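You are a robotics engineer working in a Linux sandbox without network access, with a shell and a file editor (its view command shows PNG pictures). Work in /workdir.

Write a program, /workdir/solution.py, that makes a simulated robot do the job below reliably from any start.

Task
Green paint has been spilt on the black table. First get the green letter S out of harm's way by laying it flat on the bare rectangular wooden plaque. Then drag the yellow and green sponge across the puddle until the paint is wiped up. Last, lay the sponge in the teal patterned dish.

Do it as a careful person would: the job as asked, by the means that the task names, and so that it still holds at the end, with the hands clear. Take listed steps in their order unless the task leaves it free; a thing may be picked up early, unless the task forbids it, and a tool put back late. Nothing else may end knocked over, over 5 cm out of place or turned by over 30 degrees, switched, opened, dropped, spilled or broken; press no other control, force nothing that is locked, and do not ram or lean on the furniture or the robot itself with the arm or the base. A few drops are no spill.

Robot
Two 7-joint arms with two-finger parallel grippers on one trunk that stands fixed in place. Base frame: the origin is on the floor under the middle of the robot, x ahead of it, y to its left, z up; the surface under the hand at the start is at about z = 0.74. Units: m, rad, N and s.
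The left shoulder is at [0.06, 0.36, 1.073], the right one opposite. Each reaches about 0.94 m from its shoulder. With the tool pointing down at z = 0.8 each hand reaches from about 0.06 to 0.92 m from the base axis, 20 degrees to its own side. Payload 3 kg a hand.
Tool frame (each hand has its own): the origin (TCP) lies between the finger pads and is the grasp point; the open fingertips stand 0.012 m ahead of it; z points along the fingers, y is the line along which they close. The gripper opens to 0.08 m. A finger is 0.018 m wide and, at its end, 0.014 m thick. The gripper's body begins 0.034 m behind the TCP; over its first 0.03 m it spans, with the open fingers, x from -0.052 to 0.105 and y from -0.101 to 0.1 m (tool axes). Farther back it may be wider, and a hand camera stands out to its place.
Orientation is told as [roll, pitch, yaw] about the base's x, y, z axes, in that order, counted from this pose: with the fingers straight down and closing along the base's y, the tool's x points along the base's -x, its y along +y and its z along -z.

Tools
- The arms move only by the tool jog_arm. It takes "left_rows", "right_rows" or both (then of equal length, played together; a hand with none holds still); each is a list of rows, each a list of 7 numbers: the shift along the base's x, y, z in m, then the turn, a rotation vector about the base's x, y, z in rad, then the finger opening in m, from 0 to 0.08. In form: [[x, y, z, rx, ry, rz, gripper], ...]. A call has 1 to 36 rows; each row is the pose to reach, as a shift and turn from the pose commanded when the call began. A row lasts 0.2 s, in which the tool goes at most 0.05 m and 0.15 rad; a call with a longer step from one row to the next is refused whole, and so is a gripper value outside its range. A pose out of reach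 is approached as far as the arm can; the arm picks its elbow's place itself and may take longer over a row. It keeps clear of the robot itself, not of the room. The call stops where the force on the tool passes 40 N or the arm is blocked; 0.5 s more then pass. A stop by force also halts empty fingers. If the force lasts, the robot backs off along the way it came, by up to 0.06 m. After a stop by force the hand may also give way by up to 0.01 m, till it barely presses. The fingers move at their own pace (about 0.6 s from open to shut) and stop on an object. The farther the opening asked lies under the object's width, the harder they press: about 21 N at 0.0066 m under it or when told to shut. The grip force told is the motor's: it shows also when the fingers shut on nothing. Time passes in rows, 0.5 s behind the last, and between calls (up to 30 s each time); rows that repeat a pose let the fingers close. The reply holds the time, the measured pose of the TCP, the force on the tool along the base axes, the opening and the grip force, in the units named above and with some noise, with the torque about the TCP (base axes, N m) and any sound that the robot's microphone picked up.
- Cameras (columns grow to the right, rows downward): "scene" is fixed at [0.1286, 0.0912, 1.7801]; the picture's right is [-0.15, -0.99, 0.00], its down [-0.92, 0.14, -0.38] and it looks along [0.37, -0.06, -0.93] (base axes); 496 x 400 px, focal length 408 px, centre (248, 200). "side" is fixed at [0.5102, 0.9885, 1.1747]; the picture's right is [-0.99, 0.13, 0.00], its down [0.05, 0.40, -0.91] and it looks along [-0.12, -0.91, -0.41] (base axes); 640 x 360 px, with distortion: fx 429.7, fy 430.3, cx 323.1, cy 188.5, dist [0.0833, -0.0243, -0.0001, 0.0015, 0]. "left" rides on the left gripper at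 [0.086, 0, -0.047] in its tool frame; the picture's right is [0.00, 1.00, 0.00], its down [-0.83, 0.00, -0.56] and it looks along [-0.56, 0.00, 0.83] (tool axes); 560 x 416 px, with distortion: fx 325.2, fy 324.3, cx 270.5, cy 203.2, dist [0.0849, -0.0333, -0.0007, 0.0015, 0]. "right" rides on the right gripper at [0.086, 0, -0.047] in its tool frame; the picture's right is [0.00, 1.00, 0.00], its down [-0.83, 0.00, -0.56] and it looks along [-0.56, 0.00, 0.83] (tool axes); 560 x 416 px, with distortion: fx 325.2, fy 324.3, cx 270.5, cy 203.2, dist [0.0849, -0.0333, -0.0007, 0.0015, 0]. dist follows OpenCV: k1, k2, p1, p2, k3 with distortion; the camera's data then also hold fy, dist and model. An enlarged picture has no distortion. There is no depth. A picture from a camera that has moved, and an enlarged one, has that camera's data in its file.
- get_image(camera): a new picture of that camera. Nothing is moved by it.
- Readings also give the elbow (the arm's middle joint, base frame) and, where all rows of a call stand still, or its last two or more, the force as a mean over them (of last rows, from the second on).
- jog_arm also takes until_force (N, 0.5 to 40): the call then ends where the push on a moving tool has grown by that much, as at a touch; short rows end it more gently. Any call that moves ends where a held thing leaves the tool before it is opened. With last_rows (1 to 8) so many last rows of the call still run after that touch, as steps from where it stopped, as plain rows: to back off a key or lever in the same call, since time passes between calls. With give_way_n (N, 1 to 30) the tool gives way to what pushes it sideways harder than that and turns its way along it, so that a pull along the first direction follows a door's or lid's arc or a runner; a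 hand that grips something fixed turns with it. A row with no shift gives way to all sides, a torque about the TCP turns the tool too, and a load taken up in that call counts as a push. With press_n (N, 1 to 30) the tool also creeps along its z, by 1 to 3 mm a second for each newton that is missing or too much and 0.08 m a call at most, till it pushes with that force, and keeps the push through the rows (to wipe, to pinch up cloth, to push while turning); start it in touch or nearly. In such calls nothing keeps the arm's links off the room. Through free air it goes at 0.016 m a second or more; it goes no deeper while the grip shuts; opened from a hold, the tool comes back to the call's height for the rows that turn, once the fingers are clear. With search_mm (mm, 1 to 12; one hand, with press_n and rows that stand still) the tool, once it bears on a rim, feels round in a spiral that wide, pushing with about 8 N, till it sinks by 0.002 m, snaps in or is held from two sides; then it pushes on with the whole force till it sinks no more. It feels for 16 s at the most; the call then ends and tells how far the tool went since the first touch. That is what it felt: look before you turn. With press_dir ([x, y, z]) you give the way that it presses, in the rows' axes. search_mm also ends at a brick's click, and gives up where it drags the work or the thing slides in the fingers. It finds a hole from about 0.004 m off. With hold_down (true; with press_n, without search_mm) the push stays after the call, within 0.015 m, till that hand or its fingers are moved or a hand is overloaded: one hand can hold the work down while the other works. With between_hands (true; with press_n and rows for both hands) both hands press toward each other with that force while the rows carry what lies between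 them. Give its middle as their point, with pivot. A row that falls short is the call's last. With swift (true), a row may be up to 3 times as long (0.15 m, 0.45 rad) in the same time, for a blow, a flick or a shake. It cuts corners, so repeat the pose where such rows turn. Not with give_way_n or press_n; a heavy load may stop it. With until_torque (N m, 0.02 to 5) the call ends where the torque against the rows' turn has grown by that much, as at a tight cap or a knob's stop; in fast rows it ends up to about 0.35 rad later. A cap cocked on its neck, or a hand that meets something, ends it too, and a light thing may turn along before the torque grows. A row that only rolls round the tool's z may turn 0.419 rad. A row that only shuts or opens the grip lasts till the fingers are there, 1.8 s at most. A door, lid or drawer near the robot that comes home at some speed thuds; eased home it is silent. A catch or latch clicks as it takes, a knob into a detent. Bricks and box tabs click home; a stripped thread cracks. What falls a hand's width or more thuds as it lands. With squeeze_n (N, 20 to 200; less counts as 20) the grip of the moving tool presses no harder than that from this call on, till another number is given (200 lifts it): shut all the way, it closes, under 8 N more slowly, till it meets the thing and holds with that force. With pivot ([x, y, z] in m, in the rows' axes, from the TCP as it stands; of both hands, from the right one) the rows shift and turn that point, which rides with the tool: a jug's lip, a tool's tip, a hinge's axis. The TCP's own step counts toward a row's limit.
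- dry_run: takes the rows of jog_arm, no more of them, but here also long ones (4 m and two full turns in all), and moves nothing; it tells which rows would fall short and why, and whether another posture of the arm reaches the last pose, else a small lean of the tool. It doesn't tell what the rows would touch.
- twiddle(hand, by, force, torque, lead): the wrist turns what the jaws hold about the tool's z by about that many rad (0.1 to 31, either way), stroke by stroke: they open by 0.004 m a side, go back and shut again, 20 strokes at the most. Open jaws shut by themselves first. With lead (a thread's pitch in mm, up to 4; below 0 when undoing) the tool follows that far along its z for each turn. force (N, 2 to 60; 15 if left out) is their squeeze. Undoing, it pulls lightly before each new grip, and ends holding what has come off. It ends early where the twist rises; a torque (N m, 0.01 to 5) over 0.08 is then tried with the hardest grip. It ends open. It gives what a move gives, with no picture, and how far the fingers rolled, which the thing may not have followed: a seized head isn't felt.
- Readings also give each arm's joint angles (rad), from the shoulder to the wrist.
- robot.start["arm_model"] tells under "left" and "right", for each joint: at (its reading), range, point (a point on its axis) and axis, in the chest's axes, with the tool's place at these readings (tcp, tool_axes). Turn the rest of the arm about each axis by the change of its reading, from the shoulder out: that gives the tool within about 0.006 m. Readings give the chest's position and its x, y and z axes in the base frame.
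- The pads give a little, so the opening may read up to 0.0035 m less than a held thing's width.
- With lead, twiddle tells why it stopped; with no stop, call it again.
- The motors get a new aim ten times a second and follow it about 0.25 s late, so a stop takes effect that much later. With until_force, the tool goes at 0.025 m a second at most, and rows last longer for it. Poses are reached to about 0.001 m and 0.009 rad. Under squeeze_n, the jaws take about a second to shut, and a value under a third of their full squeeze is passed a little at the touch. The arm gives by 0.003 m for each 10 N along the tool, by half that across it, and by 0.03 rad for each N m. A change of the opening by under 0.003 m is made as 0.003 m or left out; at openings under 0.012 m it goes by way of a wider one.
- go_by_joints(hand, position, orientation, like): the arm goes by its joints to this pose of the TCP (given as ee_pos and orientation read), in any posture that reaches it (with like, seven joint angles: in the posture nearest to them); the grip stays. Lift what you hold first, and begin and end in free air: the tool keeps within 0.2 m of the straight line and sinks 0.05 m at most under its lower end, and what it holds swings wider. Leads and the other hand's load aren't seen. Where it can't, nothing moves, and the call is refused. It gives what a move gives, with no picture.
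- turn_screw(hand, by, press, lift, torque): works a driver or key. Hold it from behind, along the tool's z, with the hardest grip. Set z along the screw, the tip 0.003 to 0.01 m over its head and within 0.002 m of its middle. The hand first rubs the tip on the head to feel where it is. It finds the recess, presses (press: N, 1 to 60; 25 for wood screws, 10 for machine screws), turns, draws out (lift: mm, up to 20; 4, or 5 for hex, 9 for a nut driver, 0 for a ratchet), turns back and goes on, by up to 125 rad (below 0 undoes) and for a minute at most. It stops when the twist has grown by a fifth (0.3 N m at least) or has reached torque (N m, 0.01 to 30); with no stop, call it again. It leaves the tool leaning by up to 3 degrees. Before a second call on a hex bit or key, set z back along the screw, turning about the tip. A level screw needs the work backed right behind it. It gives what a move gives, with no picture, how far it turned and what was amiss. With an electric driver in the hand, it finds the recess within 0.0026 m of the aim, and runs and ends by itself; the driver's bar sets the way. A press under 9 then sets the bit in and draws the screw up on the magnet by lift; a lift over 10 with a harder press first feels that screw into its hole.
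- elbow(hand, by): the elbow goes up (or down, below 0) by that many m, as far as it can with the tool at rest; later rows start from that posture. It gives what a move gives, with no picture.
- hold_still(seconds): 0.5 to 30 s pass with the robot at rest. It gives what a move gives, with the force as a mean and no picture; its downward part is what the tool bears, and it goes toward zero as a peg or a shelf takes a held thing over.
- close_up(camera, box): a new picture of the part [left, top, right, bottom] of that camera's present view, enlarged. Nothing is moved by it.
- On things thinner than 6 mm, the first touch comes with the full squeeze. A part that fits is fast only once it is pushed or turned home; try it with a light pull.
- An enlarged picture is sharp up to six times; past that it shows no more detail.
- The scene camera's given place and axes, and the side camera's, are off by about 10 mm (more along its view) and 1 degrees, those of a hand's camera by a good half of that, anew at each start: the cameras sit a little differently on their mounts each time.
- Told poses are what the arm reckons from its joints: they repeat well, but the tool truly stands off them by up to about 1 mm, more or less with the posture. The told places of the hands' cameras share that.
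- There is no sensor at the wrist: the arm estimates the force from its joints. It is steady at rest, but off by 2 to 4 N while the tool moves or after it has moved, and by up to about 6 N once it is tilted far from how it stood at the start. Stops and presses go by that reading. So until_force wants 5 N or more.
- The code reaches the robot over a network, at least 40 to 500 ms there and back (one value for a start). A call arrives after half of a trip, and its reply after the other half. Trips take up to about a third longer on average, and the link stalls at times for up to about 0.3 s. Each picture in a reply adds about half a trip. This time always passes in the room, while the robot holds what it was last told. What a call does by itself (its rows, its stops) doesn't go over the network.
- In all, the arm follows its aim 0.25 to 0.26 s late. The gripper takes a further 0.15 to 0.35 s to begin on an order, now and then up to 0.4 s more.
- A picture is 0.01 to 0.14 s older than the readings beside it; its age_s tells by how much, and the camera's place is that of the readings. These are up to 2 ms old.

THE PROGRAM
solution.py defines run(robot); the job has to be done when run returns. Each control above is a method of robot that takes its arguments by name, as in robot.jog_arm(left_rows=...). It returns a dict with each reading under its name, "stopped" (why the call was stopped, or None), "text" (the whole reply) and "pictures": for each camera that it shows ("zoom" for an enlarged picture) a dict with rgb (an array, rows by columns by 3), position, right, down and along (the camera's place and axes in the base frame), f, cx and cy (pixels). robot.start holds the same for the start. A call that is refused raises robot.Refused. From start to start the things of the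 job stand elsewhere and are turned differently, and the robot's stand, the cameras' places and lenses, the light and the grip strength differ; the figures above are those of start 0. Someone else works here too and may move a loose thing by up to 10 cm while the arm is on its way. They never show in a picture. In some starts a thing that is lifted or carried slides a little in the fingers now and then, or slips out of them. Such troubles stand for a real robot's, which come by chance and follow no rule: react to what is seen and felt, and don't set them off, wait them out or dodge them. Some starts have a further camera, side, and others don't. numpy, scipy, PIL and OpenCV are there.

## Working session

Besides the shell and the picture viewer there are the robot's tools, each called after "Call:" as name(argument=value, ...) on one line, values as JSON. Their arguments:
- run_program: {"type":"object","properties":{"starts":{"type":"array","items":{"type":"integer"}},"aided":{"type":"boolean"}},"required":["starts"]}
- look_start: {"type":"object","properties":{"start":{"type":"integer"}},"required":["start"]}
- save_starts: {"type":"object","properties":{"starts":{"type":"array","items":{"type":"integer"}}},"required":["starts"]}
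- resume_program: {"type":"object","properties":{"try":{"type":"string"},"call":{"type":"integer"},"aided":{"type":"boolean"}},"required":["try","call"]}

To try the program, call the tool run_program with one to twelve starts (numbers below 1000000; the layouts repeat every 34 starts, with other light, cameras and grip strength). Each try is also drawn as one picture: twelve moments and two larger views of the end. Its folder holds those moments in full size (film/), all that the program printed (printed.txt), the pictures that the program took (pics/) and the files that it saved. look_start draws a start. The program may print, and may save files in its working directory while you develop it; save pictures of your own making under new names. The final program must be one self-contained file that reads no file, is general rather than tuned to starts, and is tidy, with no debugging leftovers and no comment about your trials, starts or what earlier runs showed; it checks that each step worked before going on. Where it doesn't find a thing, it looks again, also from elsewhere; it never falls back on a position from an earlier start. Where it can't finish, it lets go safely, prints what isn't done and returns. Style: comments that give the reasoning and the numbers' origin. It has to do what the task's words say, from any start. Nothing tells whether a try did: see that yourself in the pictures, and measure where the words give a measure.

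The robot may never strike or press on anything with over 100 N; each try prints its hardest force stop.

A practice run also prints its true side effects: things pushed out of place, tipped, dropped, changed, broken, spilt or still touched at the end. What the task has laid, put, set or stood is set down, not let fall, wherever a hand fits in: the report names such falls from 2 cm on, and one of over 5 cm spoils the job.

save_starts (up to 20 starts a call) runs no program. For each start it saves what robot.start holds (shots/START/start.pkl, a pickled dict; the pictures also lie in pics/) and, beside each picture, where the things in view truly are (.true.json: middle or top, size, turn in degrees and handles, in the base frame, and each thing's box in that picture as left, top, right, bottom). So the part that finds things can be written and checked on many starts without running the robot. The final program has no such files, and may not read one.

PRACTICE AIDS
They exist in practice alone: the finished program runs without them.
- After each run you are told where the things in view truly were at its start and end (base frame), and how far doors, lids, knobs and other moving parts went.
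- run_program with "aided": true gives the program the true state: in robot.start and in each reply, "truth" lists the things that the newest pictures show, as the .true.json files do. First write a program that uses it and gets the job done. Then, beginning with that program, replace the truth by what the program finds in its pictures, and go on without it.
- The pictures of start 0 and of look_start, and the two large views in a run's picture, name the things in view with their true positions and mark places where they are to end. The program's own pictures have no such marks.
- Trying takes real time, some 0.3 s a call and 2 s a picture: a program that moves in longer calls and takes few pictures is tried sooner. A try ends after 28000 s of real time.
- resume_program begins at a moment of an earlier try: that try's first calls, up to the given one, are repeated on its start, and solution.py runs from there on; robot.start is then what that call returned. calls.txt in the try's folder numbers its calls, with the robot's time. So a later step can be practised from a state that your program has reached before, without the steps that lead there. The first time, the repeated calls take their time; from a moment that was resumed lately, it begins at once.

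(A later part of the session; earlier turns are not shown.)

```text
   CHANGE sponge [0.398, -0.327, 0.841] None -> [0.398, -0.327, 0.791] None None
set 137.8 right [ 0.4   -0.325  0.755] [0.3984, -0.3251, 0.7644] [0.004, 0.003, -1.36] F [2.4, 2.0, 3.6] [-0.23, 0.28, -0.01] 0.0407 7.5 stopped in row 14 (right hand): the force on the tool changed by as much as was asked; the commanded pose now lies on the row's line, as far along as the tool got
open 139.8 right [ 0.3984 -0.3251  0.7644] [0.397, -0.3249, 0.765] [0.005, 0.003, -1.36] F [1.6, 1.9, 1.8] [-0.35, 0.23, 0.03] 0.0646 0.0 None
 142.8 right [ 0.4   -0.325  0.95 ] [0.3993, -0.3258, 0.9486] [0.002, 0.003, -1.36] F [0.7, 1.2, -5.3] [-0.15, 0.06, -0.1] 0.0646 0.1 None
   CHANGE sponge [0.398, -0.327, 0.791] None -> [0.399, -0.327, 0.945] None None
   CHANGE patterned dish [0.4, -0.325, 0.75] 102.0 -> [0.399, -0.326, 0.934] 102.0 0
 146.6 right [ 0.45 -0.6   1.05] [0.4489, -0.6002, 1.05] [0.002, 0.002, 0.004] F [2.2, 2.0, -1.1] [-0.07, 0.15, -0.04] 0.0676 0.0 None
   CHANGE sponge [0.399, -0.327, 0.945] None -> [0.461, -0.657, 0.021] None None

start 4: the program ran to its end; ended at 130 s after 70 calls; force stops 0; side effects: dish was pushed out of place; dish is still touched; sponge is still touched; picture: runs/006_start4/film.png
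truly, at the start (base frame, m): daisy letter middle [0.688, 0.024, 0.758], turned -90.0 degrees; bare plaque middle [0.467, 0.421, 0.749], turned -109.0 degrees; sponge middle [0.511, -0.165, 0.756]; patterned dish top [0.471, -0.422, 0.745], turned 107.0 degrees; stencilled serif letter middle [0.563, 0.157, 0.755], turned -90.0 degrees; filler crumb middle [0.519, 0.202, 0.741], turned -90.0 degrees; tub lid middle [0.754, 0.161, 0.789], turned -144.0 degrees; mosaic letter middle [0.668, 0.323, 0.755], turned -90.0 degrees; patterned dish middle [0.471, -0.422, 0.75], turned 107.0 degrees; flowered mug middle [0.761, -0.145, 0.791], turned -154.0 degrees; filler tub middle [0.754, 0.161, 0.765], turned -144.0 degrees; filler crumb middle [0.662, -0.082, 0.741], turned -39.0 degrees; jar lid middle [0.878, 0.083, 0.805], turned -97.0 degrees; stencilled tee letter middle [0.665, 0.449, 0.755], turned -90.0 degrees; mint paint jar middle [0.878, 0.083, 0.775], turned -97.0 degrees
truly, at the end (base frame, m): daisy letter middle [0.467, 0.424, 0.776], turned -17.0 degrees; bare plaque middle [0.467, 0.421, 0.749], turned -109.0 degrees; sponge middle [0.45, -0.6, 1.045]; patterned dish top [0.45, -0.6, 1.029], turned -179.0 degrees; patterned dish middle [0.45, -0.6, 1.034], turned -179.0 degrees; filler crumb middle [0.586, 0.539, 0.741], turned 14.0 degrees; stencilled tee letter middle [0.665, 0.449, 0.755], turned -90.0 degrees
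truly, parts that move: phone cover turns from 0 (shut) to 175 (open) degrees: -0 at the start, -0 to -0 on the way, -0 at the end
-0.003  0.75 ] [0.5923, -0.0026, 0.7582] [0.007, 0.0, 1.578] F [-0.5, 0.7, 1.3] [-0.04, -0.13, -0.04] 0.04 7.8 stopped in row 11 (right hand): the force on the tool changed by as much as was asked; the commanded pose now lies on the row's line, as far along as the tool got
wipe 104.3 right [ 0.4623 -0.0026  0.7582] [0.4633, -0.0028, 0.756] [-0.005, -0.003, 1.569] F [3.5, 0.7, 8.2] [-0.08, 0.0, 0.04] 0.04 7.4 None
 105.7 right [ 0.4633 -0.0028  0.79  ] [0.4617, -0.0036, 0.7866] [0.007, 0.007, 1.569] F [-1.5, 0.7, -1.7] [-0.03, -0.15, -0.1] 0.0398 7.6 None
 109.0 right [0.583 0.027 0.92 ] [0.5805, 0.0264, 0.9169] [0.004, 0.007, 0.007] F [-1.5, 0.4, -1.0] [-0.03, -0.15, -0.14] 0.0398 7.5 None
   CHANGE sponge [0.511, -0.165, 0.784] None -> [0.581, 0.027, 0.911] None None
 113.9 right [ 0.471 -0.422  0.95 ] [0.469, -0.422, 0.9466] [0.006, 0.003, -1.276] F [0.3, 1.9, -0.3] [-0.2, 0.14, -0.02] 0.0398 6.9 None
   CHANGE sponge [0.581, 0.027, 0.911] None -> [0.469, -0.422, 0.941] None None
 115.8 right [ 0.471 -0.422  0.85 ] [0.4694, -0.4217, 0.8466] [0.006, 0.003, -1.276] F [-0.8, 1.7, -0.7] [-0.21, -0.12, -0.21] 0.0398 6.7 None
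   CHANGE sponge [0.469, -0.422, 0.941] None -> [0.47, -0.422, 0.841] None None
 117.9 right [ 0.471 -0.422  0.8  ] [0.4696, -0.4223, 0.7972] [0.006, 0.003, -1.276] F [0.2, 0.9, 0.3] [-0.04, 0.06, -0.02] 0.0398 7.4 None
   CHANGE sponge [0.47, -0.422, 0.841] None -> [0.47, -0.422, 0.791] None None
set 121.7 right [ 0.471 -0.422  0.755] [0.4694, -0.4225, 0.7646] [0.006, 0.003, -1.276] F [-2.0, -0.3, 0.4] [0.15, -0.08, -0.09] 0.04 7.1 stopped in row 14 (right hand): the force on the tool changed by as much as was asked; the commanded pose now lies on the row's line, as far along as the tool got
open 123.3 right [ 0.4694 -0.4225  0.7646] [0.4695, -0.4224, 0.7646] [-0.002, 0.005, -1.274] F [-2.3, 0.0, -0.1] [0.15, -0.14, -0.02] 0.065 0.1 None
 126.0 right [ 0.471 -0.422  0.95 ] [0.471, -0.4216, 0.9488] [-0.003, 0.005, -1.276] F [-1.7, 0.5, -4.7] [0.03, -0.17, -0.14] 0.065 0.1 None
   CHANGE sponge [0.47, -0.422, 0.791] None -> [0.471, -0.422, 0.945] None None
   CHANGE patterned dish [0.471, -0.422, 0.75] 107.0 -> [0.471, -0.422, 0.934] 108.0 0
 129.2 right [ 0.45 -0.6   1.05] [0.4493, -0.6002, 1.0489] [0.004, -0.002, 0.008] F [-1.9, 1.9, -5.0] [-0.13, -0.05, -0.15] 0.065 0.0 None
   CHANGE sponge [0.471, -0.422, 0.945] None -> [0.45, -0.6, 1.045] None None
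   CHANGE patterned dish [0.471, -0.422, 0.934] 108.0 -> [0.45, -0.6, 1.034] -179.0 0

start 5: the program ran to its end; ended at 117 s after 70 calls; force stops 0; side effects: dish was pushed out of place; dish is still touched; sponge is still touched; picture: runs/006_start5/film.png
truly, at the start (base frame, m): daisy letter middle [0.688, 0.024, 0.758], turned -90.0 degrees; bare plaque middle [0.465, 0.34, 0.749], turned -94.0 degrees; sponge middle [0.512, -0.115, 0.756]; patterned dish top [0.445, -0.286, 0.745], turned -92.0 degrees; stencilled serif letter middle [0.563, 0.156, 0.755], turned -90.0 degrees; filler crumb middle [0.519, 0.202, 0.741], turned -90.0 degrees; patterned dish middle [0.445, -0.286, 0.75], turned -92.0 degrees; mosaic letter middle [0.668, 0.322, 0.755], turned -90.0 degrees; flowered mug middle [0.761, -0.145, 0.791], turned -154.0 degrees; tub lid middle [0.754, 0.16, 0.789], turned -144.0 degrees; filler crumb middle [0.662, -0.082, 0.741], turned -39.0 degrees; filler tub middle [0.754, 0.16, 0.765], turned -144.0 degrees; stencilled tee letter middle [0.665, 0.449, 0.755], turned -90.0 degrees; filler crumb middle [0.586, 0.539, 0.741], turned 14.0 degrees; jar lid middle [0.878, 0.082, 0.805], turned -97.0 degrees; jar lid middle [0.917, 0.334, 0.819], turned -155.0 degrees
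truly, at the end (base frame, m): daisy letter middle [0.704, 0.022, 0.758], turned -92.0 degrees; bare plaque middle [0.507, 0.425, 0.749], turned -94.0 degrees; sponge middle [0.449, -0.601, 1.045]; patterned dish top [0.449, -0.6, 1.029], turned -179.0 degrees; patterned dish middle [0.449, -0.6, 1.034], turned -179.0 degrees; filler crumb middle [0.586, 0.539, 0.741], turned 14.0 degrees; stencilled tee letter middle [0.665, 0.449, 0.755], turned -90.0 degrees
truly, parts that move: phone cover turns from 0 (shut) to 175 (open) degrees: -0 at the start, -0 to -0 on the way, -0 at the end
[0.1, 0.04, -0.04] 0.0372 8.4 stopped in row 10 (right hand): the force on the tool changed by as much as was asked; the commanded pose now lies on the row's line, as far along as the tool got
wipe 94.8 right [ 0.4618 -0.0039  0.7595] [0.4631, -0.004, 0.7577] [-0.005, -0.005, 1.571] F [4.5, -0.1, 6.1] [-0.03, 0.11, 0.03] 0.0375 8.6 None
 96.0 right [ 0.4631 -0.004   0.79  ] [0.4601, -0.0049, 0.7874] [-0.002, 0.005, 1.571] F [1.0, -1.6, -0.8] [-0.05, 0.14, 0.05] 0.0372 8.0 None
 99.2 right [0.583 0.026 0.92 ] [0.5809, 0.0262, 0.9174] [0.005, 0.011, 0.004] F [0.7, -0.8, 0.7] [-0.05, 0.29, -0.05] 0.0372 7.8 None
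   CHANGE daisy letter [0.688, 0.024, 0.758] -90.0 -> [0.704, 0.022, 0.758] -92.0 0
   CHANGE sponge [0.512, -0.116, 0.784] None -> [0.581, 0.026, 0.911] None None
 102.4 right [ 0.445 -0.286  0.95 ] [0.4426, -0.2862, 0.9473] [0.004, 0.002, 1.543] F [1.6, -0.4, 0.7] [0.01, 0.17, -0.22] 0.0372 8.3 None
   CHANGE sponge [0.581, 0.026, 0.911] None -> [0.442, -0.286, 0.941] None None
 104.0 right [ 0.445 -0.286  0.85 ] [0.4426, -0.2862, 0.8473] [0.007, 0.004, 1.537] F [0.9, 0.7, -0.8] [-0.11, 0.04, -0.06] 0.0372 8.0 None
   CHANGE sponge [0.442, -0.286, 0.941] None -> [0.442, -0.286, 0.841] None None
 105.2 right [ 0.445 -0.286  0.8  ] [0.4431, -0.2863, 0.7975] [0.005, 0.004, 1.538] F [0.2, 0.1, 0.7] [-0.18, 0.17, -0.03] 0.0372 8.0 None
   CHANGE sponge [0.442, -0.286, 0.841] None -> [0.442, -0.286, 0.791] None None
set 108.9 right [ 0.445 -0.286  0.755] [0.4435, -0.286, 0.7642] [0.005, 0.004, 1.538] F [0.6, -2.5, 2.2] [0.07, -0.01, -0.12] 0.0372 7.9 stopped in row 15 (right hand): the force on the tool changed by as much as was asked; the commanded pose now lies on the row's line, as far along as the tool got
open 110.5 right [ 0.4435 -0.286   0.7642] [0.4424, -0.286, 0.7637] [-0.009, 0.005, 1.538] F [0.4, -0.8, 1.7] [0.0, -0.02, 0.03] 0.0644 0.1 None
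 113.1 right [ 0.445 -0.286  0.95 ] [0.4431, -0.2866, 0.9487] [-0.005, 0.006, 1.538] F [-0.3, -2.3, -2.3] [0.21, 0.21, 0.06] 0.0644 0.0 None
   CHANGE sponge [0.442, -0.286, 0.791] None -> [0.443, -0.286, 0.945] None None
   CHANGE patterned dish [0.445, -0.286, 0.75] -92.0 -> [0.443, -0.286, 0.934] -92.0 0
 116.3 right [ 0.45 -0.6   1.05] [0.4486, -0.6011, 1.0484] [0.004, 0.002, 0.0] F [0.8, -2.4, -2.2] [0.08, 0.18, -0.06] 0.0644 0.1 None
   CHANGE sponge [0.443, -0.286, 0.945] None -> [0.449, -0.601, 1.045] None None
   CHANGE patterned dish [0.443, -0.286, 0.934] -92.0 -> [0.449, -0.601, 1.034] -180.0 1

start 6: the program ran to its end; ended at 124 s after 70 calls; force stops 0; side effects: dish was pushed out of place; dish is still touched; sponge is still touched; picture: runs/006_start6/film.png
truly, at the start (base frame, m): daisy letter middle [0.738, -0.026, 0.758], turned -90.0 degrees; bare plaque middle [0.519, 0.319, 0.749], turned 29.0 degrees; sponge middle [0.489, -0.134, 0.756]; patterned dish top [0.548, -0.353, 0.745], turned 78.0 degrees; filler crumb middle [0.569, 0.152, 0.741], turned -90.0 degrees; stencilled serif letter middle [0.613, 0.106, 0.755], turned -90.0 degrees; patterned dish middle [0.548, -0.353, 0.75], turned 78.0 degrees; mosaic letter middle [0.718, 0.272, 0.755], turned -90.0 degrees; tub lid middle [0.804, 0.11, 0.789], turned -144.0 degrees; flowered mug middle [0.811, -0.195, 0.791], turned -154.0 degrees; filler tub middle [0.804, 0.11, 0.765], turned -144.0 degrees; filler crumb middle [0.712, -0.132, 0.741], turned -39.0 degrees; stencilled tee letter middle [0.715, 0.399, 0.755], turned -90.0 degrees; jar lid middle [0.928, 0.032, 0.805], turned -97.0 degrees
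truly, at the end (base frame, m): daisy letter middle [0.52, 0.32, 0.776], turned -61.0 degrees; bare plaque middle [0.519, 0.319, 0.749], turned 29.0 degrees; sponge middle [0.45, -0.6, 1.045]; patterned dish top [0.449, -0.6, 1.028], turned 0.0 degrees; patterned dish middle [0.449, -0.6, 1.033], turned 0.0 degrees
truly, parts that move: phone cover turns from 0 (shut) to 175 (open) degrees: -0 at the start, -0 to -0 on the way, -0 at the end
, 1.569] F [1.0, 1.5, 3.1] [-0.22, 0.15, 0.12] 0.04 7.6 stopped in row 10 (right hand): the force on the tool changed by as much as was asked; the commanded pose now lies on the row's line, as far along as the tool got
wipe 101.5 right [ 0.5125 -0.054   0.7611] [0.5132, -0.0546, 0.7588] [-0.005, -0.007, 1.569] F [3.4, 0.5, 5.7] [0.06, -0.01, -0.02] 0.04 7.2 None
 102.7 right [ 0.5132 -0.0546  0.79  ] [0.5116, -0.0543, 0.7882] [0.002, 0.004, 1.567] F [1.3, 0.0, 0.4] [0.06, 0.29, -0.24] 0.04 7.6 None
 106.1 right [ 0.633 -0.024  0.92 ] [0.6314, -0.0235, 0.9184] [0.005, 0.005, 0.007] F [0.1, 0.8, 0.8] [0.03, 0.1, 0.0] 0.04 7.1 None
   CHANGE sponge [0.489, -0.134, 0.783] None -> [0.631, -0.023, 0.911] None None
   CHANGE jar lid [0.967, 0.284, 0.819] -155.0 -> [0.928, 0.032, 0.805] -97.0 0
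 109.6 right [ 0.548 -0.353  0.95 ] [0.5464, -0.3529, 0.9482] [0.0, 0.006, 1.361] F [0.7, 3.2, 1.2] [-0.32, 0.18, -0.13] 0.04 7.6 None
   CHANGE sponge [0.631, -0.023, 0.911] None -> [0.546, -0.352, 0.941] None None
 111.3 right [ 0.548 -0.353  0.85 ] [0.5464, -0.3526, 0.8485] [-0.002, 0.006, 1.361] F [-0.6, 1.1, 2.9] [-0.08, 0.05, -0.17] 0.04 7.1 None
   CHANGE sponge [0.546, -0.352, 0.941] None -> [0.546, -0.352, 0.841] None None
 112.7 right [ 0.548 -0.353  0.8  ] [0.5466, -0.3526, 0.7986] [-0.002, 0.006, 1.361] F [1.1, 3.2, 3.7] [-0.27, 0.07, -0.04] 0.04 7.1 None
   CHANGE sponge [0.546, -0.352, 0.841] None -> [0.546, -0.352, 0.791] None None
set 116.4 right [ 0.548 -0.353  0.755] [0.5473, -0.3527, 0.7648] [0.0, 0.006, 1.361] F [0.6, 0.5, 4.4] [0.01, 0.08, -0.06] 0.04 7.4 stopped in row 14 (right hand): the force on the tool changed by as much as was asked; the commanded pose now lies on the row's line, as far along as the tool got
open 118.1 right [ 0.5473 -0.3527  0.7648] [0.5468, -0.3528, 0.7648] [-0.002, -0.004, 1.361] F [-1.4, 0.5, 3.3] [-0.03, -0.14, 0.03] 0.065 0.1 None
 120.8 right [ 0.548 -0.353  0.95 ] [0.547, -0.3533, 0.9488] [0.002, -0.004, 1.361] F [0.9, 2.1, -2.9] [-0.18, 0.15, -0.17] 0.0646 0.0 None
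   CHANGE sponge [0.546, -0.352, 0.791] None -> [0.547, -0.353, 0.945] None None
   CHANGE patterned dish [0.548, -0.353, 0.75] 78.0 -> [0.547, -0.354, 0.934] 78.0 0
 123.9 right [ 0.45 -0.6   1.05] [0.4493, -0.6011, 1.0498] [0.005, 0.002, 0.003] F [1.6, 2.8, 0.2] [-0.25, 0.23, -0.1] 0.0646 0.0 None
   CHANGE sponge [0.547, -0.353, 0.945] None -> [0.45, -0.601, 1.045] None None
   CHANGE patterned dish [0.547, -0.354, 0.934] 78.0 -> [0.449, -0.6, 1.034] 0.0 0

start 7: the program ran to its end; ended at 123 s after 70 calls; force stops 0; side effects: dish was pushed out of place; dish is still touched; sponge is still touched; picture: runs/006_start7/film.png
truly, at the start (base frame, m): daisy letter middle [0.688, 0.024, 0.758], turned -90.0 degrees; bare plaque middle [0.447, 0.42, 0.749], turned -92.0 degrees; sponge middle [0.426, -0.094, 0.756]; patterned dish top [0.502, -0.337, 0.745], turned 98.0 degrees; mosaic letter middle [0.668, 0.322, 0.755], turned -90.0 degrees; tub lid middle [0.754, 0.16, 0.789], turned -144.0 degrees; stencilled serif letter middle [0.563, 0.156, 0.755], turned -90.0 degrees; filler tub middle [0.754, 0.16, 0.765], turned -144.0 degrees; stencilled tee letter middle [0.665, 0.449, 0.755], turned -90.0 degrees; patterned dish middle [0.502, -0.337, 0.75], turned 98.0 degrees; jar lid middle [0.917, 0.334, 0.819], turned -155.0 degrees; jar lid middle [0.878, 0.082, 0.805], turned -97.0 degrees; sage paint jar middle [0.917, 0.334, 0.782], turned -155.0 degrees; mint paint jar middle [0.878, 0.082, 0.775], turned -97.0 degrees; flowered mug middle [0.761, -0.145, 0.791], turned -154.0 degrees; filler crumb middle [0.662, -0.082, 0.741], turned -39.0 degrees
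truly, at the end (base frame, m): daisy letter middle [0.446, 0.423, 0.776], turned -2.0 degrees; bare plaque middle [0.447, 0.42, 0.749], turned -92.0 degrees; sponge middle [0.449, -0.6, 1.047]; patterned dish top [0.45, -0.6, 1.03], turned -180.0 degrees; patterned dish middle [0.45, -0.6, 1.035], turned -180.0 degrees; filler crumb middle [0.586, 0.539, 0.741], turned 14.0 degrees; stencilled tee letter middle [0.665, 0.449, 0.755], turned -90.0 degrees
truly, parts that move: phone cover turns from 0 (shut) to 175 (open) degrees: -0 at the start, -0 to -0 on the way, -0 at the end
039 6.9 None
touch 95.3 right [ 0.593 -0.004  0.75 ] [0.592, -0.0044, 0.7599] [0.0, 0.007, 1.569] F [0.9, 0.9, 2.8] [-0.16, 0.05, -0.03] 0.039 7.2 stopped in row 9 (right hand): the force on the tool changed by as much as was asked; the commanded pose now lies on the row's line, as far along as the tool got
wipe 100.3 right [ 0.462  -0.0044  0.7599] [0.4628, -0.0045, 0.757] [0.001, 0.0, 1.567] F [5.1, -1.1, 5.9] [0.11, 0.26, 0.1] 0.039 7.8 None
 101.5 right [ 0.4628 -0.0045  0.79  ] [0.4606, -0.0048, 0.7868] [0.002, 0.0, 1.576] F [0.5, 1.3, -0.8] [-0.18, -0.01, -0.09] 0.039 7.5 None
 104.8 right [0.583 0.026 0.92 ] [0.5812, 0.0259, 0.9177] [0.007, 0.0, 0.01] F [1.2, 0.2, -1.2] [-0.06, 0.15, -0.03] 0.039 7.4 None
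   CHANGE sponge [0.426, -0.094, 0.784] None -> [0.581, 0.026, 0.911] None None
 108.2 right [ 0.502 -0.337  0.95 ] [0.4999, -0.3375, 0.9477] [0.007, 0.003, -1.426] F [2.6, 2.8, 1.4] [-0.17, 0.37, -0.11] 0.039 7.6 None
   CHANGE sponge [0.581, 0.026, 0.911] None -> [0.5, -0.337, 0.941] None None
 109.9 right [ 0.502 -0.337  0.85 ] [0.5005, -0.337, 0.8471] [0.005, 0.002, -1.422] F [1.0, 0.3, 0.1] [-0.2, 0.27, -0.03] 0.039 7.7 None
   CHANGE sponge [0.5, -0.337, 0.941] None -> [0.501, -0.337, 0.84] None None
 111.1 right [ 0.502 -0.337  0.8  ] [0.4999, -0.3377, 0.7969] [0.005, 0.002, -1.422] F [1.6, 1.5, 0.2] [-0.17, 0.21, 0.0] 0.039 6.9 None
   CHANGE sponge [0.501, -0.337, 0.84] None -> [0.5, -0.337, 0.79] None None
set 115.0 right [ 0.502 -0.337  0.755] [0.5005, -0.3368, 0.7635] [0.005, 0.002, -1.422] F [2.1, 0.4, 3.0] [-0.02, 0.37, -0.13] 0.039 7.4 stopped in row 15 (right hand): the force on the tool changed by as much as was asked; the commanded pose now lies on the row's line, as far along as the tool got
open 116.6 right [ 0.5005 -0.3368  0.7635] [0.5003, -0.3373, 0.7628] [0.0, -0.002, -1.433] F [0.8, -0.3, 1.7] [-0.02, 0.19, -0.11] 0.064 0.0 None
 119.3 right [ 0.502 -0.337  0.95 ] [0.5015, -0.3376, 0.9485] [-0.004, -0.002, -1.431] F [0.8, -0.8, -4.6] [0.37, 0.15, -0.02] 0.064 0.1 None
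   CHANGE sponge [0.5, -0.337, 0.79] None -> [0.501, -0.337, 0.946] None None
   CHANGE patterned dish [0.502, -0.337, 0.75] 98.0 -> [0.501, -0.338, 0.935] 98.0 0
 122.5 right [ 0.45 -0.6   1.05] [0.4497, -0.6003, 1.0486] [0.002, 0.001, -0.002] F [1.7, -0.8, -4.0] [0.07, 0.25, -0.09] 0.064 0.2 None
   CHANGE sponge [0.501, -0.337, 0.946] None -> [0.449, -0.6, 1.047] None None
   CHANGE patterned dish [0.501, -0.338, 0.935] 98.0 -> [0.45, -0.6, 1.035] -180.0 0

start 8: the program ran to its end; ended at 117 s after 70 calls; force stops 0; side effects: dish was pushed out of place; dish is still touched; sponge is still touched; picture: runs/006_start8/film.png
truly, at the start (base frame, m): daisy letter middle [0.638, 0.024, 0.758], turned -90.0 degrees; bare plaque middle [0.44, 0.37, 0.749], turned -90.0 degrees; sponge middle [0.429, -0.142, 0.756]; patterned dish top [0.459, -0.39, 0.745], turned -67.0 degrees; tub lid middle [0.704, 0.16, 0.789], turned -144.0 degrees; filler tub middle [0.704, 0.16, 0.765], turned -144.0 degrees; jar lid middle [0.828, 0.082, 0.805], turned -97.0 degrees; mosaic letter middle [0.618, 0.322, 0.755], turned -90.0 degrees; stencilled serif letter middle [0.513, 0.156, 0.755], turned -90.0 degrees; jar lid middle [0.867, 0.334, 0.819], turned -155.0 degrees; patterned dish middle [0.459, -0.39, 0.75], turned -67.0 degrees; mint paint jar middle [0.828, 0.082, 0.775], turned -97.0 degrees; flowered mug middle [0.711, -0.145, 0.791], turned -154.0 degrees; bottle cap middle [0.945, 0.048, 0.934], turned -119.0 degrees; black paintbrush middle [0.943, 0.178, 0.829], turned -129.0 degrees; sage paint jar middle [0.867, 0.334, 0.782], turned -155.0 degrees
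truly, at the end (base frame, m): daisy letter middle [0.441, 0.368, 0.776], turned -179.0 degrees; bare plaque middle [0.44, 0.37, 0.749], turned -90.0 degrees; sponge middle [0.449, -0.6, 1.046]; patterned dish top [0.45, -0.6, 1.03], turned 0.0 degrees; patterned dish middle [0.45, -0.6, 1.035], turned 0.0 degrees; stencilled tee letter middle [0.615, 0.449, 0.755], turned -90.0 degrees; mosaic letter middle [0.618, 0.322, 0.755], turned -90.0 degrees; filler crumb middle [0.469, 0.202, 0.741], turned -90.0 degrees; stencilled serif letter middle [0.513, 0.156, 0.755], turned -90.0 degrees; tub lid middle [0.704, 0.16, 0.789], turned -144.0 degrees; filler tub middle [0.704, 0.16, 0.765], turned -144.0 degrees
truly, parts that move: phone cover turns from 0 (shut) to 175 (open) degrees: -0 at the start, -0 to -0 on the way, -0 at the end
, 1.573] F [-0.9, 0.1, 2.4] [0.02, 0.11, 0.12] 0.0391 7.2 stopped in row 10 (right hand): the force on the tool changed by as much as was asked; the commanded pose now lies on the row's line, as far along as the tool got
wipe 95.9 right [ 0.4112 -0.0038  0.7597] [0.4119, -0.0045, 0.7575] [-0.002, 0.0, 1.571] F [2.1, -0.6, 5.5] [0.15, 0.28, 0.01] 0.0391 7.3 None
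 97.1 right [ 0.4119 -0.0045  0.79  ] [0.4101, -0.0055, 0.7874] [0.003, 0.0, 1.572] F [-0.6, 0.4, -0.3] [0.18, 0.12, -0.18] 0.0391 7.2 None
 100.3 right [0.533 0.026 0.92 ] [0.5318, 0.0259, 0.9173] [0.01, 0.0, 0.003] F [-0.6, -0.3, -0.7] [0.11, 0.04, -0.06] 0.0391 7.2 None
   CHANGE sponge [0.429, -0.142, 0.783] None -> [0.531, 0.027, 0.911] None None
   CHANGE jar lid [0.867, 0.334, 0.819] -155.0 -> [0.828, 0.082, 0.805] -97.0 0
 104.0 right [ 0.459 -0.39   0.95 ] [0.4572, -0.3904, 0.9476] [0.011, 0.0, -1.168] F [0.1, 0.9, -0.9] [-0.08, 0.16, 0.02] 0.0391 7.1 None
   CHANGE sponge [0.531, 0.027, 0.911] None -> [0.458, -0.39, 0.942] None None
 105.5 right [ 0.459 -0.39   0.85 ] [0.4578, -0.3903, 0.8476] [0.011, 0.0, -1.166] F [-0.3, 0.6, 1.8] [-0.11, 0.09, 0.11] 0.0391 7.7 None
   CHANGE sponge [0.458, -0.39, 0.942] None -> [0.459, -0.39, 0.841] None None
 106.6 right [ 0.459 -0.39   0.8  ] [0.4578, -0.3908, 0.7975] [0.01, 0.002, -1.168] F [0.0, 0.1, 1.8] [0.08, 0.16, -0.07] 0.0391 7.6 None
   CHANGE sponge [0.459, -0.39, 0.841] None -> [0.459, -0.39, 0.791] None None
set 110.4 right [ 0.459 -0.39   0.755] [0.4584, -0.3903, 0.7636] [0.01, 0.0, -1.166] F [0.6, -0.2, 3.3] [0.13, 0.32, 0.1] 0.0391 7.7 stopped in row 15 (right hand): the force on the tool changed by as much as was asked; the commanded pose now lies on the row's line, as far along as the tool got
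open 112.0 right [ 0.4584 -0.3903  0.7636] [0.4582, -0.3905, 0.7628] [0.0, 0.001, -1.174] F [-1.0, 0.5, 2.0] [0.05, 0.19, 0.14] 0.0642 0.1 None
 114.6 right [ 0.459 -0.39   0.95 ] [0.4582, -0.3899, 0.9478] [-0.005, 0.0, -1.176] F [-1.3, -0.4, -2.4] [0.26, 0.16, -0.06] 0.0642 0.1 None
   CHANGE sponge [0.459, -0.39, 0.791] None -> [0.459, -0.389, 0.946] None None
   CHANGE patterned dish [0.459, -0.39, 0.75] -67.0 -> [0.458, -0.389, 0.935] -67.0 0
 117.3 right [ 0.45 -0.6   1.05] [0.4488, -0.6005, 1.0472] [-0.003, 0.002, -0.003] F [-0.9, -1.0, -3.3] [0.19, 0.1, 0.0] 0.0642 0.1 None
   CHANGE sponge [0.459, -0.389, 0.946] None -> [0.449, -0.601, 1.046] None None
   CHANGE patterned dish [0.458, -0.389, 0.935] -67.0 -> [0.449, -0.601, 1.035] 0.0 0

start 9: the program ran to its end; ended at 131 s after 70 calls; force stops 0; side effects: dish was pushed out of place; dish is still touched; sponge is still touched; picture: runs/006_start9/film.png
truly, at the start (base frame, m): daisy letter middle [0.563, 0.017, 0.758], turned -93.0 degrees; bare plaque middle [0.381, 0.34, 0.749], turned 85.0 degrees; sponge middle [0.349, -0.122, 0.756]; patterned dish top [0.398, -0.374, 0.745], turned 83.0 degrees; tub lid middle [0.654, 0.16, 0.789], turned -144.0 degrees; filler tub middle [0.654, 0.16, 0.765], turned -144.0 degrees; jar lid middle [0.778, 0.082, 0.805], turned -97.0 degrees; flowered mug middle [0.661, -0.145, 0.791], turned -154.0 degrees; mint paint jar middle [0.778, 0.082, 0.775], turned -97.0 degrees; mosaic letter middle [0.568, 0.323, 0.755], turned -90.0 degrees; jar lid middle [0.817, 0.334, 0.819], turned -155.0 degrees; bottle cap middle [0.895, 0.048, 0.934], turned -119.0 degrees; stencilled serif letter middle [0.463, 0.157, 0.755], turned -90.0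 degrees; black paintbrush middle [0.893, 0.178, 0.829], turned -129.0 degrees; flat paintbrush middle [0.881, 0.131, 0.808], turned 21.0 degrees; sage paint jar middle [0.817, 0.334, 0.782], turned -155.0 degrees
truly, at the end (base frame, m): daisy letter middle [0.379, 0.343, 0.776], turned -4.0 degrees; bare plaque middle [0.381, 0.34, 0.749], turned 85.0 degrees; sponge middle [0.45, -0.601, 1.045]; patterned dish top [0.45, -0.601, 1.029], turned 0.0 degrees; patterned dish middle [0.45, -0.601, 1.034], turned 0.0 degrees; stencilled tee letter middle [0.565, 0.449, 0.755], turned -90.0 degrees; mosaic letter middle [0.568, 0.323, 0.755], turned -90.0 degrees; banding wheel head middle [0.69, 0.86, 0.792], turned to -0.0 degrees (shut 0.0, open 360.0)
truly, parts that move: phone cover turns from 0 (shut) to 175 (open) degrees: -0 at the start, -0 to -0 on the way, -0 at the end; banding wheel head turns from 0 (shut) to 360 (open) degrees: -0 at the start, -0 to -0 on the way, -0 at the end
567] F [1.5, -1.2, 3.0] [0.17, 0.09, -0.1] 0.0399 7.3 stopped in row 11 (right hand): the force on the tool changed by as much as was asked; the commanded pose now lies on the row's line, as far along as the tool got
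wipe 105.1 right [ 0.3618 -0.0019  0.7598] [0.3623, -0.0021, 0.7576] [-0.003, 0.0, 1.567] F [4.6, -1.2, 6.3] [0.02, 0.05, -0.1] 0.0401 7.1 None
 107.2 right [ 0.3623 -0.0021  0.79  ] [0.3615, -0.0032, 0.7878] [0.009, -0.002, 1.576] F [1.4, 0.2, -0.8] [-0.15, 0.22, 0.12] 0.0399 7.6 None
 110.5 right [0.483 0.027 0.92 ] [0.4823, 0.0262, 0.9178] [0.007, 0.0, 0.009] F [0.9, 0.5, -0.7] [-0.1, 0.12, 0.05] 0.0399 6.6 None
   CHANGE sponge [0.349, -0.123, 0.783] None -> [0.482, 0.026, 0.911] None None
   CHANGE jar lid [0.817, 0.334, 0.819] -155.0 -> [0.778, 0.082, 0.805] -97.0 0
 114.5 right [ 0.398 -0.374  0.95 ] [0.3973, -0.3745, 0.9478] [0.009, 0.002, 1.456] F [0.8, 0.8, 0.3] [-0.23, 0.1, 0.06] 0.0399 6.9 None
   CHANGE sponge [0.482, 0.026, 0.911] None -> [0.397, -0.374, 0.941] None None
 116.4 right [ 0.398 -0.374  0.85 ] [0.397, -0.3747, 0.8477] [0.009, 0.004, 1.452] F [1.2, 0.8, 1.1] [-0.28, 0.11, 0.06] 0.0399 7.5 None
   CHANGE sponge [0.397, -0.374, 0.941] None -> [0.396, -0.375, 0.841] None None
 117.9 right [ 0.398 -0.374  0.8  ] [0.3968, -0.3744, 0.7978] [0.009, 0.004, 1.452] F [0.8, 0.0, 0.8] [-0.05, -0.01, 0.1] 0.0399 6.8 None
   CHANGE sponge [0.396, -0.375, 0.841] None -> [0.396, -0.374, 0.791] None None
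set 122.2 right [ 0.398 -0.374  0.755] [0.3974, -0.3743, 0.764] [0.007, 0.005, 1.452] F [1.8, 1.0, 3.1] [-0.17, 0.11, -0.01] 0.0401 7.6 stopped in row 15 (right hand): the force on the tool changed by as much as was asked; the commanded pose now lies on the row's line, as far along as the tool got
open 123.9 right [ 0.3974 -0.3743  0.764 ] [0.3972, -0.3747, 0.7629] [0.004, -0.002, 1.45] F [1.7, 0.5, 1.2] [-0.03, 0.38, -0.07] 0.0636 0.0 None
 126.7 right [ 0.398 -0.374  0.95 ] [0.3975, -0.3743, 0.9476] [-0.002, 0.0, 1.45] F [0.6, -0.1, -3.5] [-0.08, -0.11, -0.08] 0.0636 0.0 None
   CHANGE sponge [0.396, -0.374, 0.791] None -> [0.397, -0.374, 0.946] None None
   CHANGE patterned dish [0.398, -0.374, 0.75] 83.0 -> [0.397, -0.374, 0.935] 83.0 0
 130.2 right [ 0.45 -0.6   1.05] [0.4499, -0.6013, 1.0477] [0.0, 0.002, -0.002] F [0.6, 1.1, -3.0] [-0.19, 0.22, 0.01] 0.0636 0.1 None
   CHANGE sponge [0.397, -0.374, 0.946] None -> [0.45, -0.601, 1.045] None None
   CHANGE patterned dish [0.397, -0.374, 0.935] 83.0 -> [0.45, -0.601, 1.034] 0.0 0

start 10: the program ran to its end; ended at 115 s after 70 calls; force stops 0; side effects: dish was pushed out of place; dish is still touched; sponge is still touched; picture: runs/006_start10/film.png
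truly, at the start (base frame, m): daisy letter middle [0.743, 0.014, 0.758], turned -89.0 degrees; bare plaque middle [0.51, 0.339, 0.749], turned 12.0 degrees; sponge middle [0.594, -0.173, 0.756]; patterned dish top [0.561, -0.38, 0.745], turned 94.0 degrees; stencilled serif letter middle [0.613, 0.156, 0.755], turned -90.0 degrees; filler crumb middle [0.569, 0.202, 0.741], turned -90.0 degrees; patterned dish middle [0.561, -0.38, 0.75], turned 94.0 degrees; mosaic letter middle [0.718, 0.322, 0.755], turned -90.0 degrees; tub lid middle [0.804, 0.16, 0.789], turned -144.0 degrees; flowered mug middle [0.811, -0.145, 0.791], turned -154.0 degrees; filler tub middle [0.804, 0.16, 0.765], turned -144.0 degrees
truly, at the end (base frame, m): daisy letter middle [0.512, 0.34, 0.776], turned -77.0 degrees; bare plaque middle [0.51, 0.339, 0.749], turned 12.0 degrees; sponge middle [0.45, -0.601, 1.046]; patterned dish top [0.449, -0.601, 1.029], turned -179.0 degrees; patterned dish middle [0.449, -0.601, 1.034], turned -179.0 degrees; stencilled tee letter middle [0.715, 0.449, 0.755], turned -90.0 degrees
truly, parts that move: phone cover turns from 0 (shut) to 175 (open) degrees: -0 at the start, -0 to -0 on the way, -0 at the end
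[ 0.643 -0.004  0.75 ] [0.6417, -0.0036, 0.759] [0.005, 0.002, 1.578] F [-3.1, -0.4, 2.0] [0.1, -0.29, 0.01] 0.0386 8.2 stopped in row 11 (right hand): the force on the tool changed by as much as was asked; the commanded pose now lies on the row's line, as far along as the tool got
wipe 93.4 right [ 0.5117 -0.0036  0.759 ] [0.5127, -0.0041, 0.7579] [-0.005, -0.002, 1.567] F [-2.4, -0.5, 4.7] [0.11, -0.5, -0.03] 0.0386 7.5 None
 94.6 right [ 0.5127 -0.0041  0.79  ] [0.5117, -0.0043, 0.7871] [0.007, 0.002, 1.567] F [-2.5, 0.4, 0.3] [-0.08, -0.28, -0.01] 0.0386 7.8 None
 97.8 right [0.633 0.026 0.92 ] [0.6313, 0.026, 0.9175] [0.007, -0.003, 0.004] F [-2.2, -0.1, 0.3] [0.13, -0.23, 0.06] 0.0386 7.9 None
   CHANGE sponge [0.594, -0.173, 0.783] None -> [0.632, 0.026, 0.912] None None
 101.3 right [ 0.561 -0.38   0.95 ] [0.5595, -0.3806, 0.9473] [0.009, 0.0, -1.496] F [-1.2, 0.2, -0.8] [0.03, 0.05, 0.01] 0.0386 8.1 None
   CHANGE sponge [0.632, 0.026, 0.912] None -> [0.56, -0.382, 0.941] None None
 102.8 right [ 0.561 -0.38   0.85 ] [0.5594, -0.3807, 0.8475] [0.007, -0.002, -1.494] F [-3.1, 1.4, 1.3] [0.02, -0.24, 0.11] 0.0386 8.0 None
   CHANGE sponge [0.56, -0.382, 0.941] None -> [0.56, -0.381, 0.841] None None
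 103.9 right [ 0.561 -0.38   0.8  ] [0.5594, -0.3801, 0.7974] [0.007, -0.002, -1.494] F [-3.4, -1.2, 0.1] [0.3, -0.39, -0.04] 0.0386 7.6 None
   CHANGE sponge [0.56, -0.381, 0.841] None -> [0.56, -0.381, 0.791] None None
set 107.5 right [ 0.561 -0.38   0.755] [0.5602, -0.3803, 0.7641] [0.007, -0.002, -1.503] F [-2.9, -0.3, 2.3] [0.2, -0.21, 0.11] 0.0386 8.0 stopped in row 15 (right hand): the force on the tool changed by as much as was asked; the commanded pose now lies on the row's line, as far along as the tool got
open 109.1 right [ 0.5602 -0.3803  0.7641] [0.56, -0.3805, 0.7634] [0.0, -0.001, -1.503] F [-3.2, -0.2, 1.2] [0.11, -0.36, 0.1] 0.0645 0.0 None
 111.7 right [ 0.561 -0.38   0.95 ] [0.5601, -0.3802, 0.9487] [-0.002, -0.003, -1.501] F [-2.2, -1.4, -3.4] [0.23, -0.08, -0.03] 0.0645 0.1 None
   CHANGE sponge [0.56, -0.381, 0.791] None -> [0.56, -0.381, 0.946] None None
   CHANGE patterned dish [0.561, -0.38, 0.75] 94.0 -> [0.56, -0.38, 0.935] 95.0 0
 114.7 right [ 0.45 -0.6   1.05] [0.4496, -0.5999, 1.048] [0.005, 0.002, 0.005] F [-2.4, 0.5, -2.4] [0.06, -0.29, 0.03] 0.0645 0.0 None
   CHANGE sponge [0.56, -0.381, 0.946] None -> [0.45, -0.601, 1.046] None None
   CHANGE patterned dish [0.56, -0.38, 0.935] 95.0 -> [0.449, -0.601, 1.034] -179.0 0

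start 11: the program ran to its end; ended at 133 s after 70 calls; force stops 0; side effects: dish was pushed out of place; dish is still touched; sponge is still touched; picture: runs/006_start11/film.png
truly, at the start (base frame, m): daisy letter middle [0.677, 0.054, 0.758], turned -77.0 degrees; bare plaque middle [0.451, 0.391, 0.749], turned -179.0 degrees; sponge middle [0.517, -0.118, 0.756]; patterned dish top [0.474, -0.271, 0.745], turned 7.0 degrees; stencilled serif letter middle [0.563, 0.206, 0.755], turned -90.0 degrees; filler crumb middle [0.519, 0.252, 0.741], turned -90.0 degrees; patterned dish middle [0.474, -0.271, 0.75], turned 7.0 degrees; mosaic letter middle [0.668, 0.372, 0.755], turned -90.0 degrees; tub lid middle [0.754, 0.21, 0.789], turned -144.0 degrees; filler tub middle [0.754, 0.21, 0.765], turned -144.0 degrees; flowered mug middle [0.761, -0.095, 0.791], turned -154.0 degrees; filler crumb middle [0.662, -0.032, 0.741], turned -39.0 degrees; stencilled tee letter middle [0.665, 0.499, 0.755], turned -90.0 degrees; jar lid middle [0.878, 0.132, 0.805], turned -97.0 degrees
truly, at the end (base frame, m): daisy letter middle [0.453, 0.391, 0.776], turned -89.0 degrees; bare plaque middle [0.451, 0.391, 0.749], turned -179.0 degrees; sponge middle [0.45, -0.601, 1.045]; patterned dish top [0.45, -0.601, 1.029], turned 0.0 degrees; patterned dish middle [0.45, -0.601, 1.034], turned 0.0 degrees; stencilled tee letter middle [0.665, 0.499, 0.755], turned -90.0 degrees; mosaic letter middle [0.668, 0.372, 0.755], turned -90.0 degrees
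truly, parts that move: phone cover turns from 0 (shut) to 175 (open) degrees: -0 at the start, -0 to -0 on the way, -0 at the end
04.0 right [0.593 0.046 0.75 ] [0.5918, 0.0463, 0.7597] [0.004, -0.004, 1.573] F [-1.5, -1.7, 3.7] [0.2, -0.22, -0.26] 0.0398 7.4 stopped in row 10 (right hand): the force on the tool changed by as much as was asked; the commanded pose now lies on the row's line, as far along as the tool got
wipe 109.1 right [0.4618 0.0463 0.7597] [0.4631, 0.0451, 0.759] [-0.005, 0.005, 1.569] F [-0.5, -0.2, 5.2] [-0.01, -0.43, -0.03] 0.0398 7.5 None
 110.4 right [0.4631 0.0451 0.79  ] [0.4617, 0.0458, 0.7884] [0.004, -0.002, 1.571] F [0.6, -1.2, 1.3] [0.14, -0.07, -0.16] 0.0398 7.6 None
 113.7 right [0.583 0.076 0.92 ] [0.5816, 0.0762, 0.9181] [0.007, 0.002, 0.009] F [-1.1, -1.5, 0.9] [0.16, -0.15, -0.14] 0.0398 7.3 None
   CHANGE sponge [0.517, -0.118, 0.783] None -> [0.582, 0.077, 0.912] None None
 117.4 right [ 0.474 -0.271  0.95 ] [0.4723, -0.2709, 0.9479] [0.009, 0.0, 0.127] F [-1.4, -0.4, 1.5] [0.1, -0.15, -0.07] 0.0398 7.2 None
   CHANGE sponge [0.582, 0.077, 0.912] None -> [0.473, -0.271, 0.941] None None
 119.2 right [ 0.474 -0.271  0.85 ] [0.473, -0.2704, 0.8484] [0.007, 0.0, 0.127] F [-2.1, -0.1, 2.5] [0.05, -0.18, 0.0] 0.0398 7.2 None
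   CHANGE sponge [0.473, -0.271, 0.941] None -> [0.473, -0.27, 0.841] None None
 120.7 right [ 0.474 -0.271  0.8  ] [0.4726, -0.2707, 0.7982] [0.007, -0.002, 0.127] F [-0.1, 0.1, 2.5] [-0.06, 0.02, -0.08] 0.0398 7.4 None
   CHANGE sponge [0.473, -0.27, 0.841] None -> [0.473, -0.271, 0.791] None None
set 124.7 right [ 0.474 -0.271  0.755] [0.4737, -0.2702, 0.7642] [0.007, 0.0, 0.127] F [-0.2, 0.1, 3.8] [0.07, 0.03, -0.21] 0.0398 7.6 stopped in row 15 (right hand): the force on the tool changed by as much as was asked; the commanded pose now lies on the row's line, as far along as the tool got
open 126.5 right [ 0.4737 -0.2702  0.7642] [0.4733, -0.2708, 0.7637] [-0.002, -0.005, 0.119] F [0.7, -0.3, 3.2] [0.15, -0.11, 0.04] 0.0638 0.0 None
 129.2 right [ 0.474 -0.271  0.95 ] [0.4729, -0.2709, 0.9481] [0.0, -0.003, 0.119] F [0.4, -0.5, -2.0] [0.02, -0.19, -0.09] 0.0638 0.1 None
   CHANGE sponge [0.473, -0.271, 0.791] None -> [0.473, -0.271, 0.945] None None
   CHANGE patterned dish [0.474, -0.271, 0.75] 7.0 -> [0.474, -0.271, 0.934] 7.0 0
 132.1 right [ 0.45 -0.6   1.05] [0.4481, -0.6009, 1.048] [0.004, -0.003, 0.004] F [0.3, 0.1, -2.3] [0.1, 0.07, -0.09] 0.0638 0.1 None
   CHANGE sponge [0.473, -0.271, 0.945] None -> [0.449, -0.601, 1.045] None None
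   CHANGE patterned dish [0.474, -0.271, 0.934] 7.0 -> [0.449, -0.601, 1.034] 0.0 0

start 12: the program ran to its end; ended at 113 s after 70 calls; force stops 0; side effects: dish was pushed out of place; dish is still touched; sponge is still touched; picture: runs/006_start12/film.png
truly, at the start (base frame, m): daisy letter middle [0.688, -0.026, 0.758], turned -90.0 degrees; bare plaque middle [0.468, 0.339, 0.749], turned 83.0 degrees; sponge middle [0.476, -0.192, 0.756]; patterned dish top [0.487, -0.433, 0.745], turned 126.0 degrees; stencilled serif letter middle [0.563, 0.106, 0.755], turned -90.0 degrees; filler crumb middle [0.519, 0.152, 0.741], turned -90.0 degrees; mosaic letter middle [0.668, 0.272, 0.755], turned -90.0 degrees; patterned dish middle [0.487, -0.433, 0.75], turned 126.0 degrees; flowered mug middle [0.761, -0.195, 0.791], turned -154.0 degrees; filler crumb middle [0.662, -0.132, 0.741], turned -39.0 degrees; tub lid middle [0.754, 0.11, 0.789], turned -144.0 degrees; filler tub middle [0.754, 0.11, 0.765], turned -144.0 degrees; stencilled tee letter middle [0.665, 0.399, 0.755], turned -90.0 degrees; filler crumb middle [0.586, 0.489, 0.741], turned 14.0 degrees; jar lid middle [0.917, 0.284, 0.819], turned -155.0 degrees; jar lid middle [0.878, 0.032, 0.805], turned -97.0 degrees
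truly, at the end (base frame, m): daisy letter middle [0.468, 0.341, 0.776], turned -7.0 degrees; bare plaque middle [0.468, 0.339, 0.749], turned 83.0 degrees; sponge middle [0.449, -0.601, 1.045]; patterned dish top [0.449, -0.601, 1.029], turned -180.0 degrees; patterned dish middle [0.449, -0.601, 1.034], turned -180.0 degrees; filler crumb middle [0.586, 0.489, 0.741], turned 14.0 degrees; stencilled tee letter middle [0.665, 0.399, 0.755], turned -90.0 degrees
truly, parts that move: phone cover turns from 0 (shut) to 175 (open) degrees: -0 at the start, -0 to -0 on the way, -0 at the end
593 -0.054  0.75 ] [0.5919, -0.0537, 0.7603] [0.003, 0.0, 1.57] F [0.9, 1.6, 2.2] [-0.18, -0.08, 0.03] 0.0395 7.3 stopped in row 10 (right hand): the force on the tool changed by as much as was asked; the commanded pose now lies on the row's line, as far along as the tool got
wipe 92.9 right [ 0.4619 -0.0537  0.7603] [0.4626, -0.0541, 0.7585] [0.0, 0.0, 1.571] F [3.5, 0.7, 5.8] [-0.1, -0.12, 0.0] 0.0395 7.8 None
 94.1 right [ 0.4626 -0.0541  0.79  ] [0.4616, -0.0547, 0.7867] [0.005, 0.0, 1.571] F [-1.0, 1.5, 0.4] [-0.01, -0.27, -0.13] 0.0393 7.7 None
 97.2 right [ 0.583 -0.024  0.92 ] [0.5815, -0.0237, 0.9165] [0.005, 0.003, 0.005] F [-1.1, -0.4, 0.3] [0.02, -0.07, 0.01] 0.0393 8.1 None
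   CHANGE sponge [0.476, -0.192, 0.783] None -> [0.582, -0.024, 0.909] None None
 100.9 right [ 0.487 -0.433  0.95 ] [0.4857, -0.4336, 0.9471] [0.007, 0.0, -0.943] F [0.0, 0.7, 0.1] [0.0, -0.03, 0.03] 0.0393 7.3 None
   CHANGE sponge [0.582, -0.024, 0.909] None -> [0.486, -0.434, 0.941] None None
 102.3 right [ 0.487 -0.433  0.85 ] [0.4855, -0.4333, 0.8471] [0.003, 0.002, -0.941] F [-0.6, 1.3, 1.2] [-0.21, -0.14, 0.0] 0.0393 7.8 None
   CHANGE sponge [0.486, -0.434, 0.941] None -> [0.486, -0.434, 0.841] None None
 103.4 right [ 0.487 -0.433  0.8  ] [0.4859, -0.4328, 0.797] [0.003, 0.002, -0.941] F [-1.1, 0.1, 0.4] [-0.08, -0.23, 0.01] 0.0393 7.3 None
   CHANGE sponge [0.486, -0.434, 0.841] None -> [0.486, -0.433, 0.79] None None
set 106.8 right [ 0.487 -0.433  0.755] [0.4864, -0.4329, 0.7653] [0.003, 0.002, -0.941] F [-0.7, 0.4, 2.9] [-0.12, -0.07, 0.06] 0.0395 7.6 stopped in row 14 (right hand): the force on the tool changed by as much as was asked; the commanded pose now lies on the row's line, as far along as the tool got
open 108.3 right [ 0.4864 -0.4329  0.7653] [0.4864, -0.4328, 0.7654] [0.002, 0.002, -0.941] F [-0.5, 0.8, 1.8] [-0.13, -0.02, 0.05] 0.0655 0.1 None
 110.9 right [ 0.487 -0.433  0.95 ] [0.4857, -0.4336, 0.9481] [0.002, 0.002, -0.941] F [-0.4, -0.2, -2.7] [0.03, -0.12, -0.01] 0.0655 0.0 None
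   CHANGE sponge [0.486, -0.433, 0.79] None -> [0.486, -0.434, 0.944] None None
   CHANGE patterned dish [0.487, -0.433, 0.75] 126.0 -> [0.487, -0.434, 0.933] 126.0 0
 113.2 right [ 0.45 -0.6   1.05] [0.4488, -0.6006, 1.0493] [0.004, 0.0, 0.009] F [0.9, 1.7, -1.8] [-0.29, 0.12, -0.02] 0.0655 0.0 None
   CHANGE sponge [0.486, -0.434, 0.944] None -> [0.449, -0.601, 1.045] None None
   CHANGE patterned dish [0.487, -0.434, 0.933] 126.0 -> [0.449, -0.601, 1.034] -180.0 0
```

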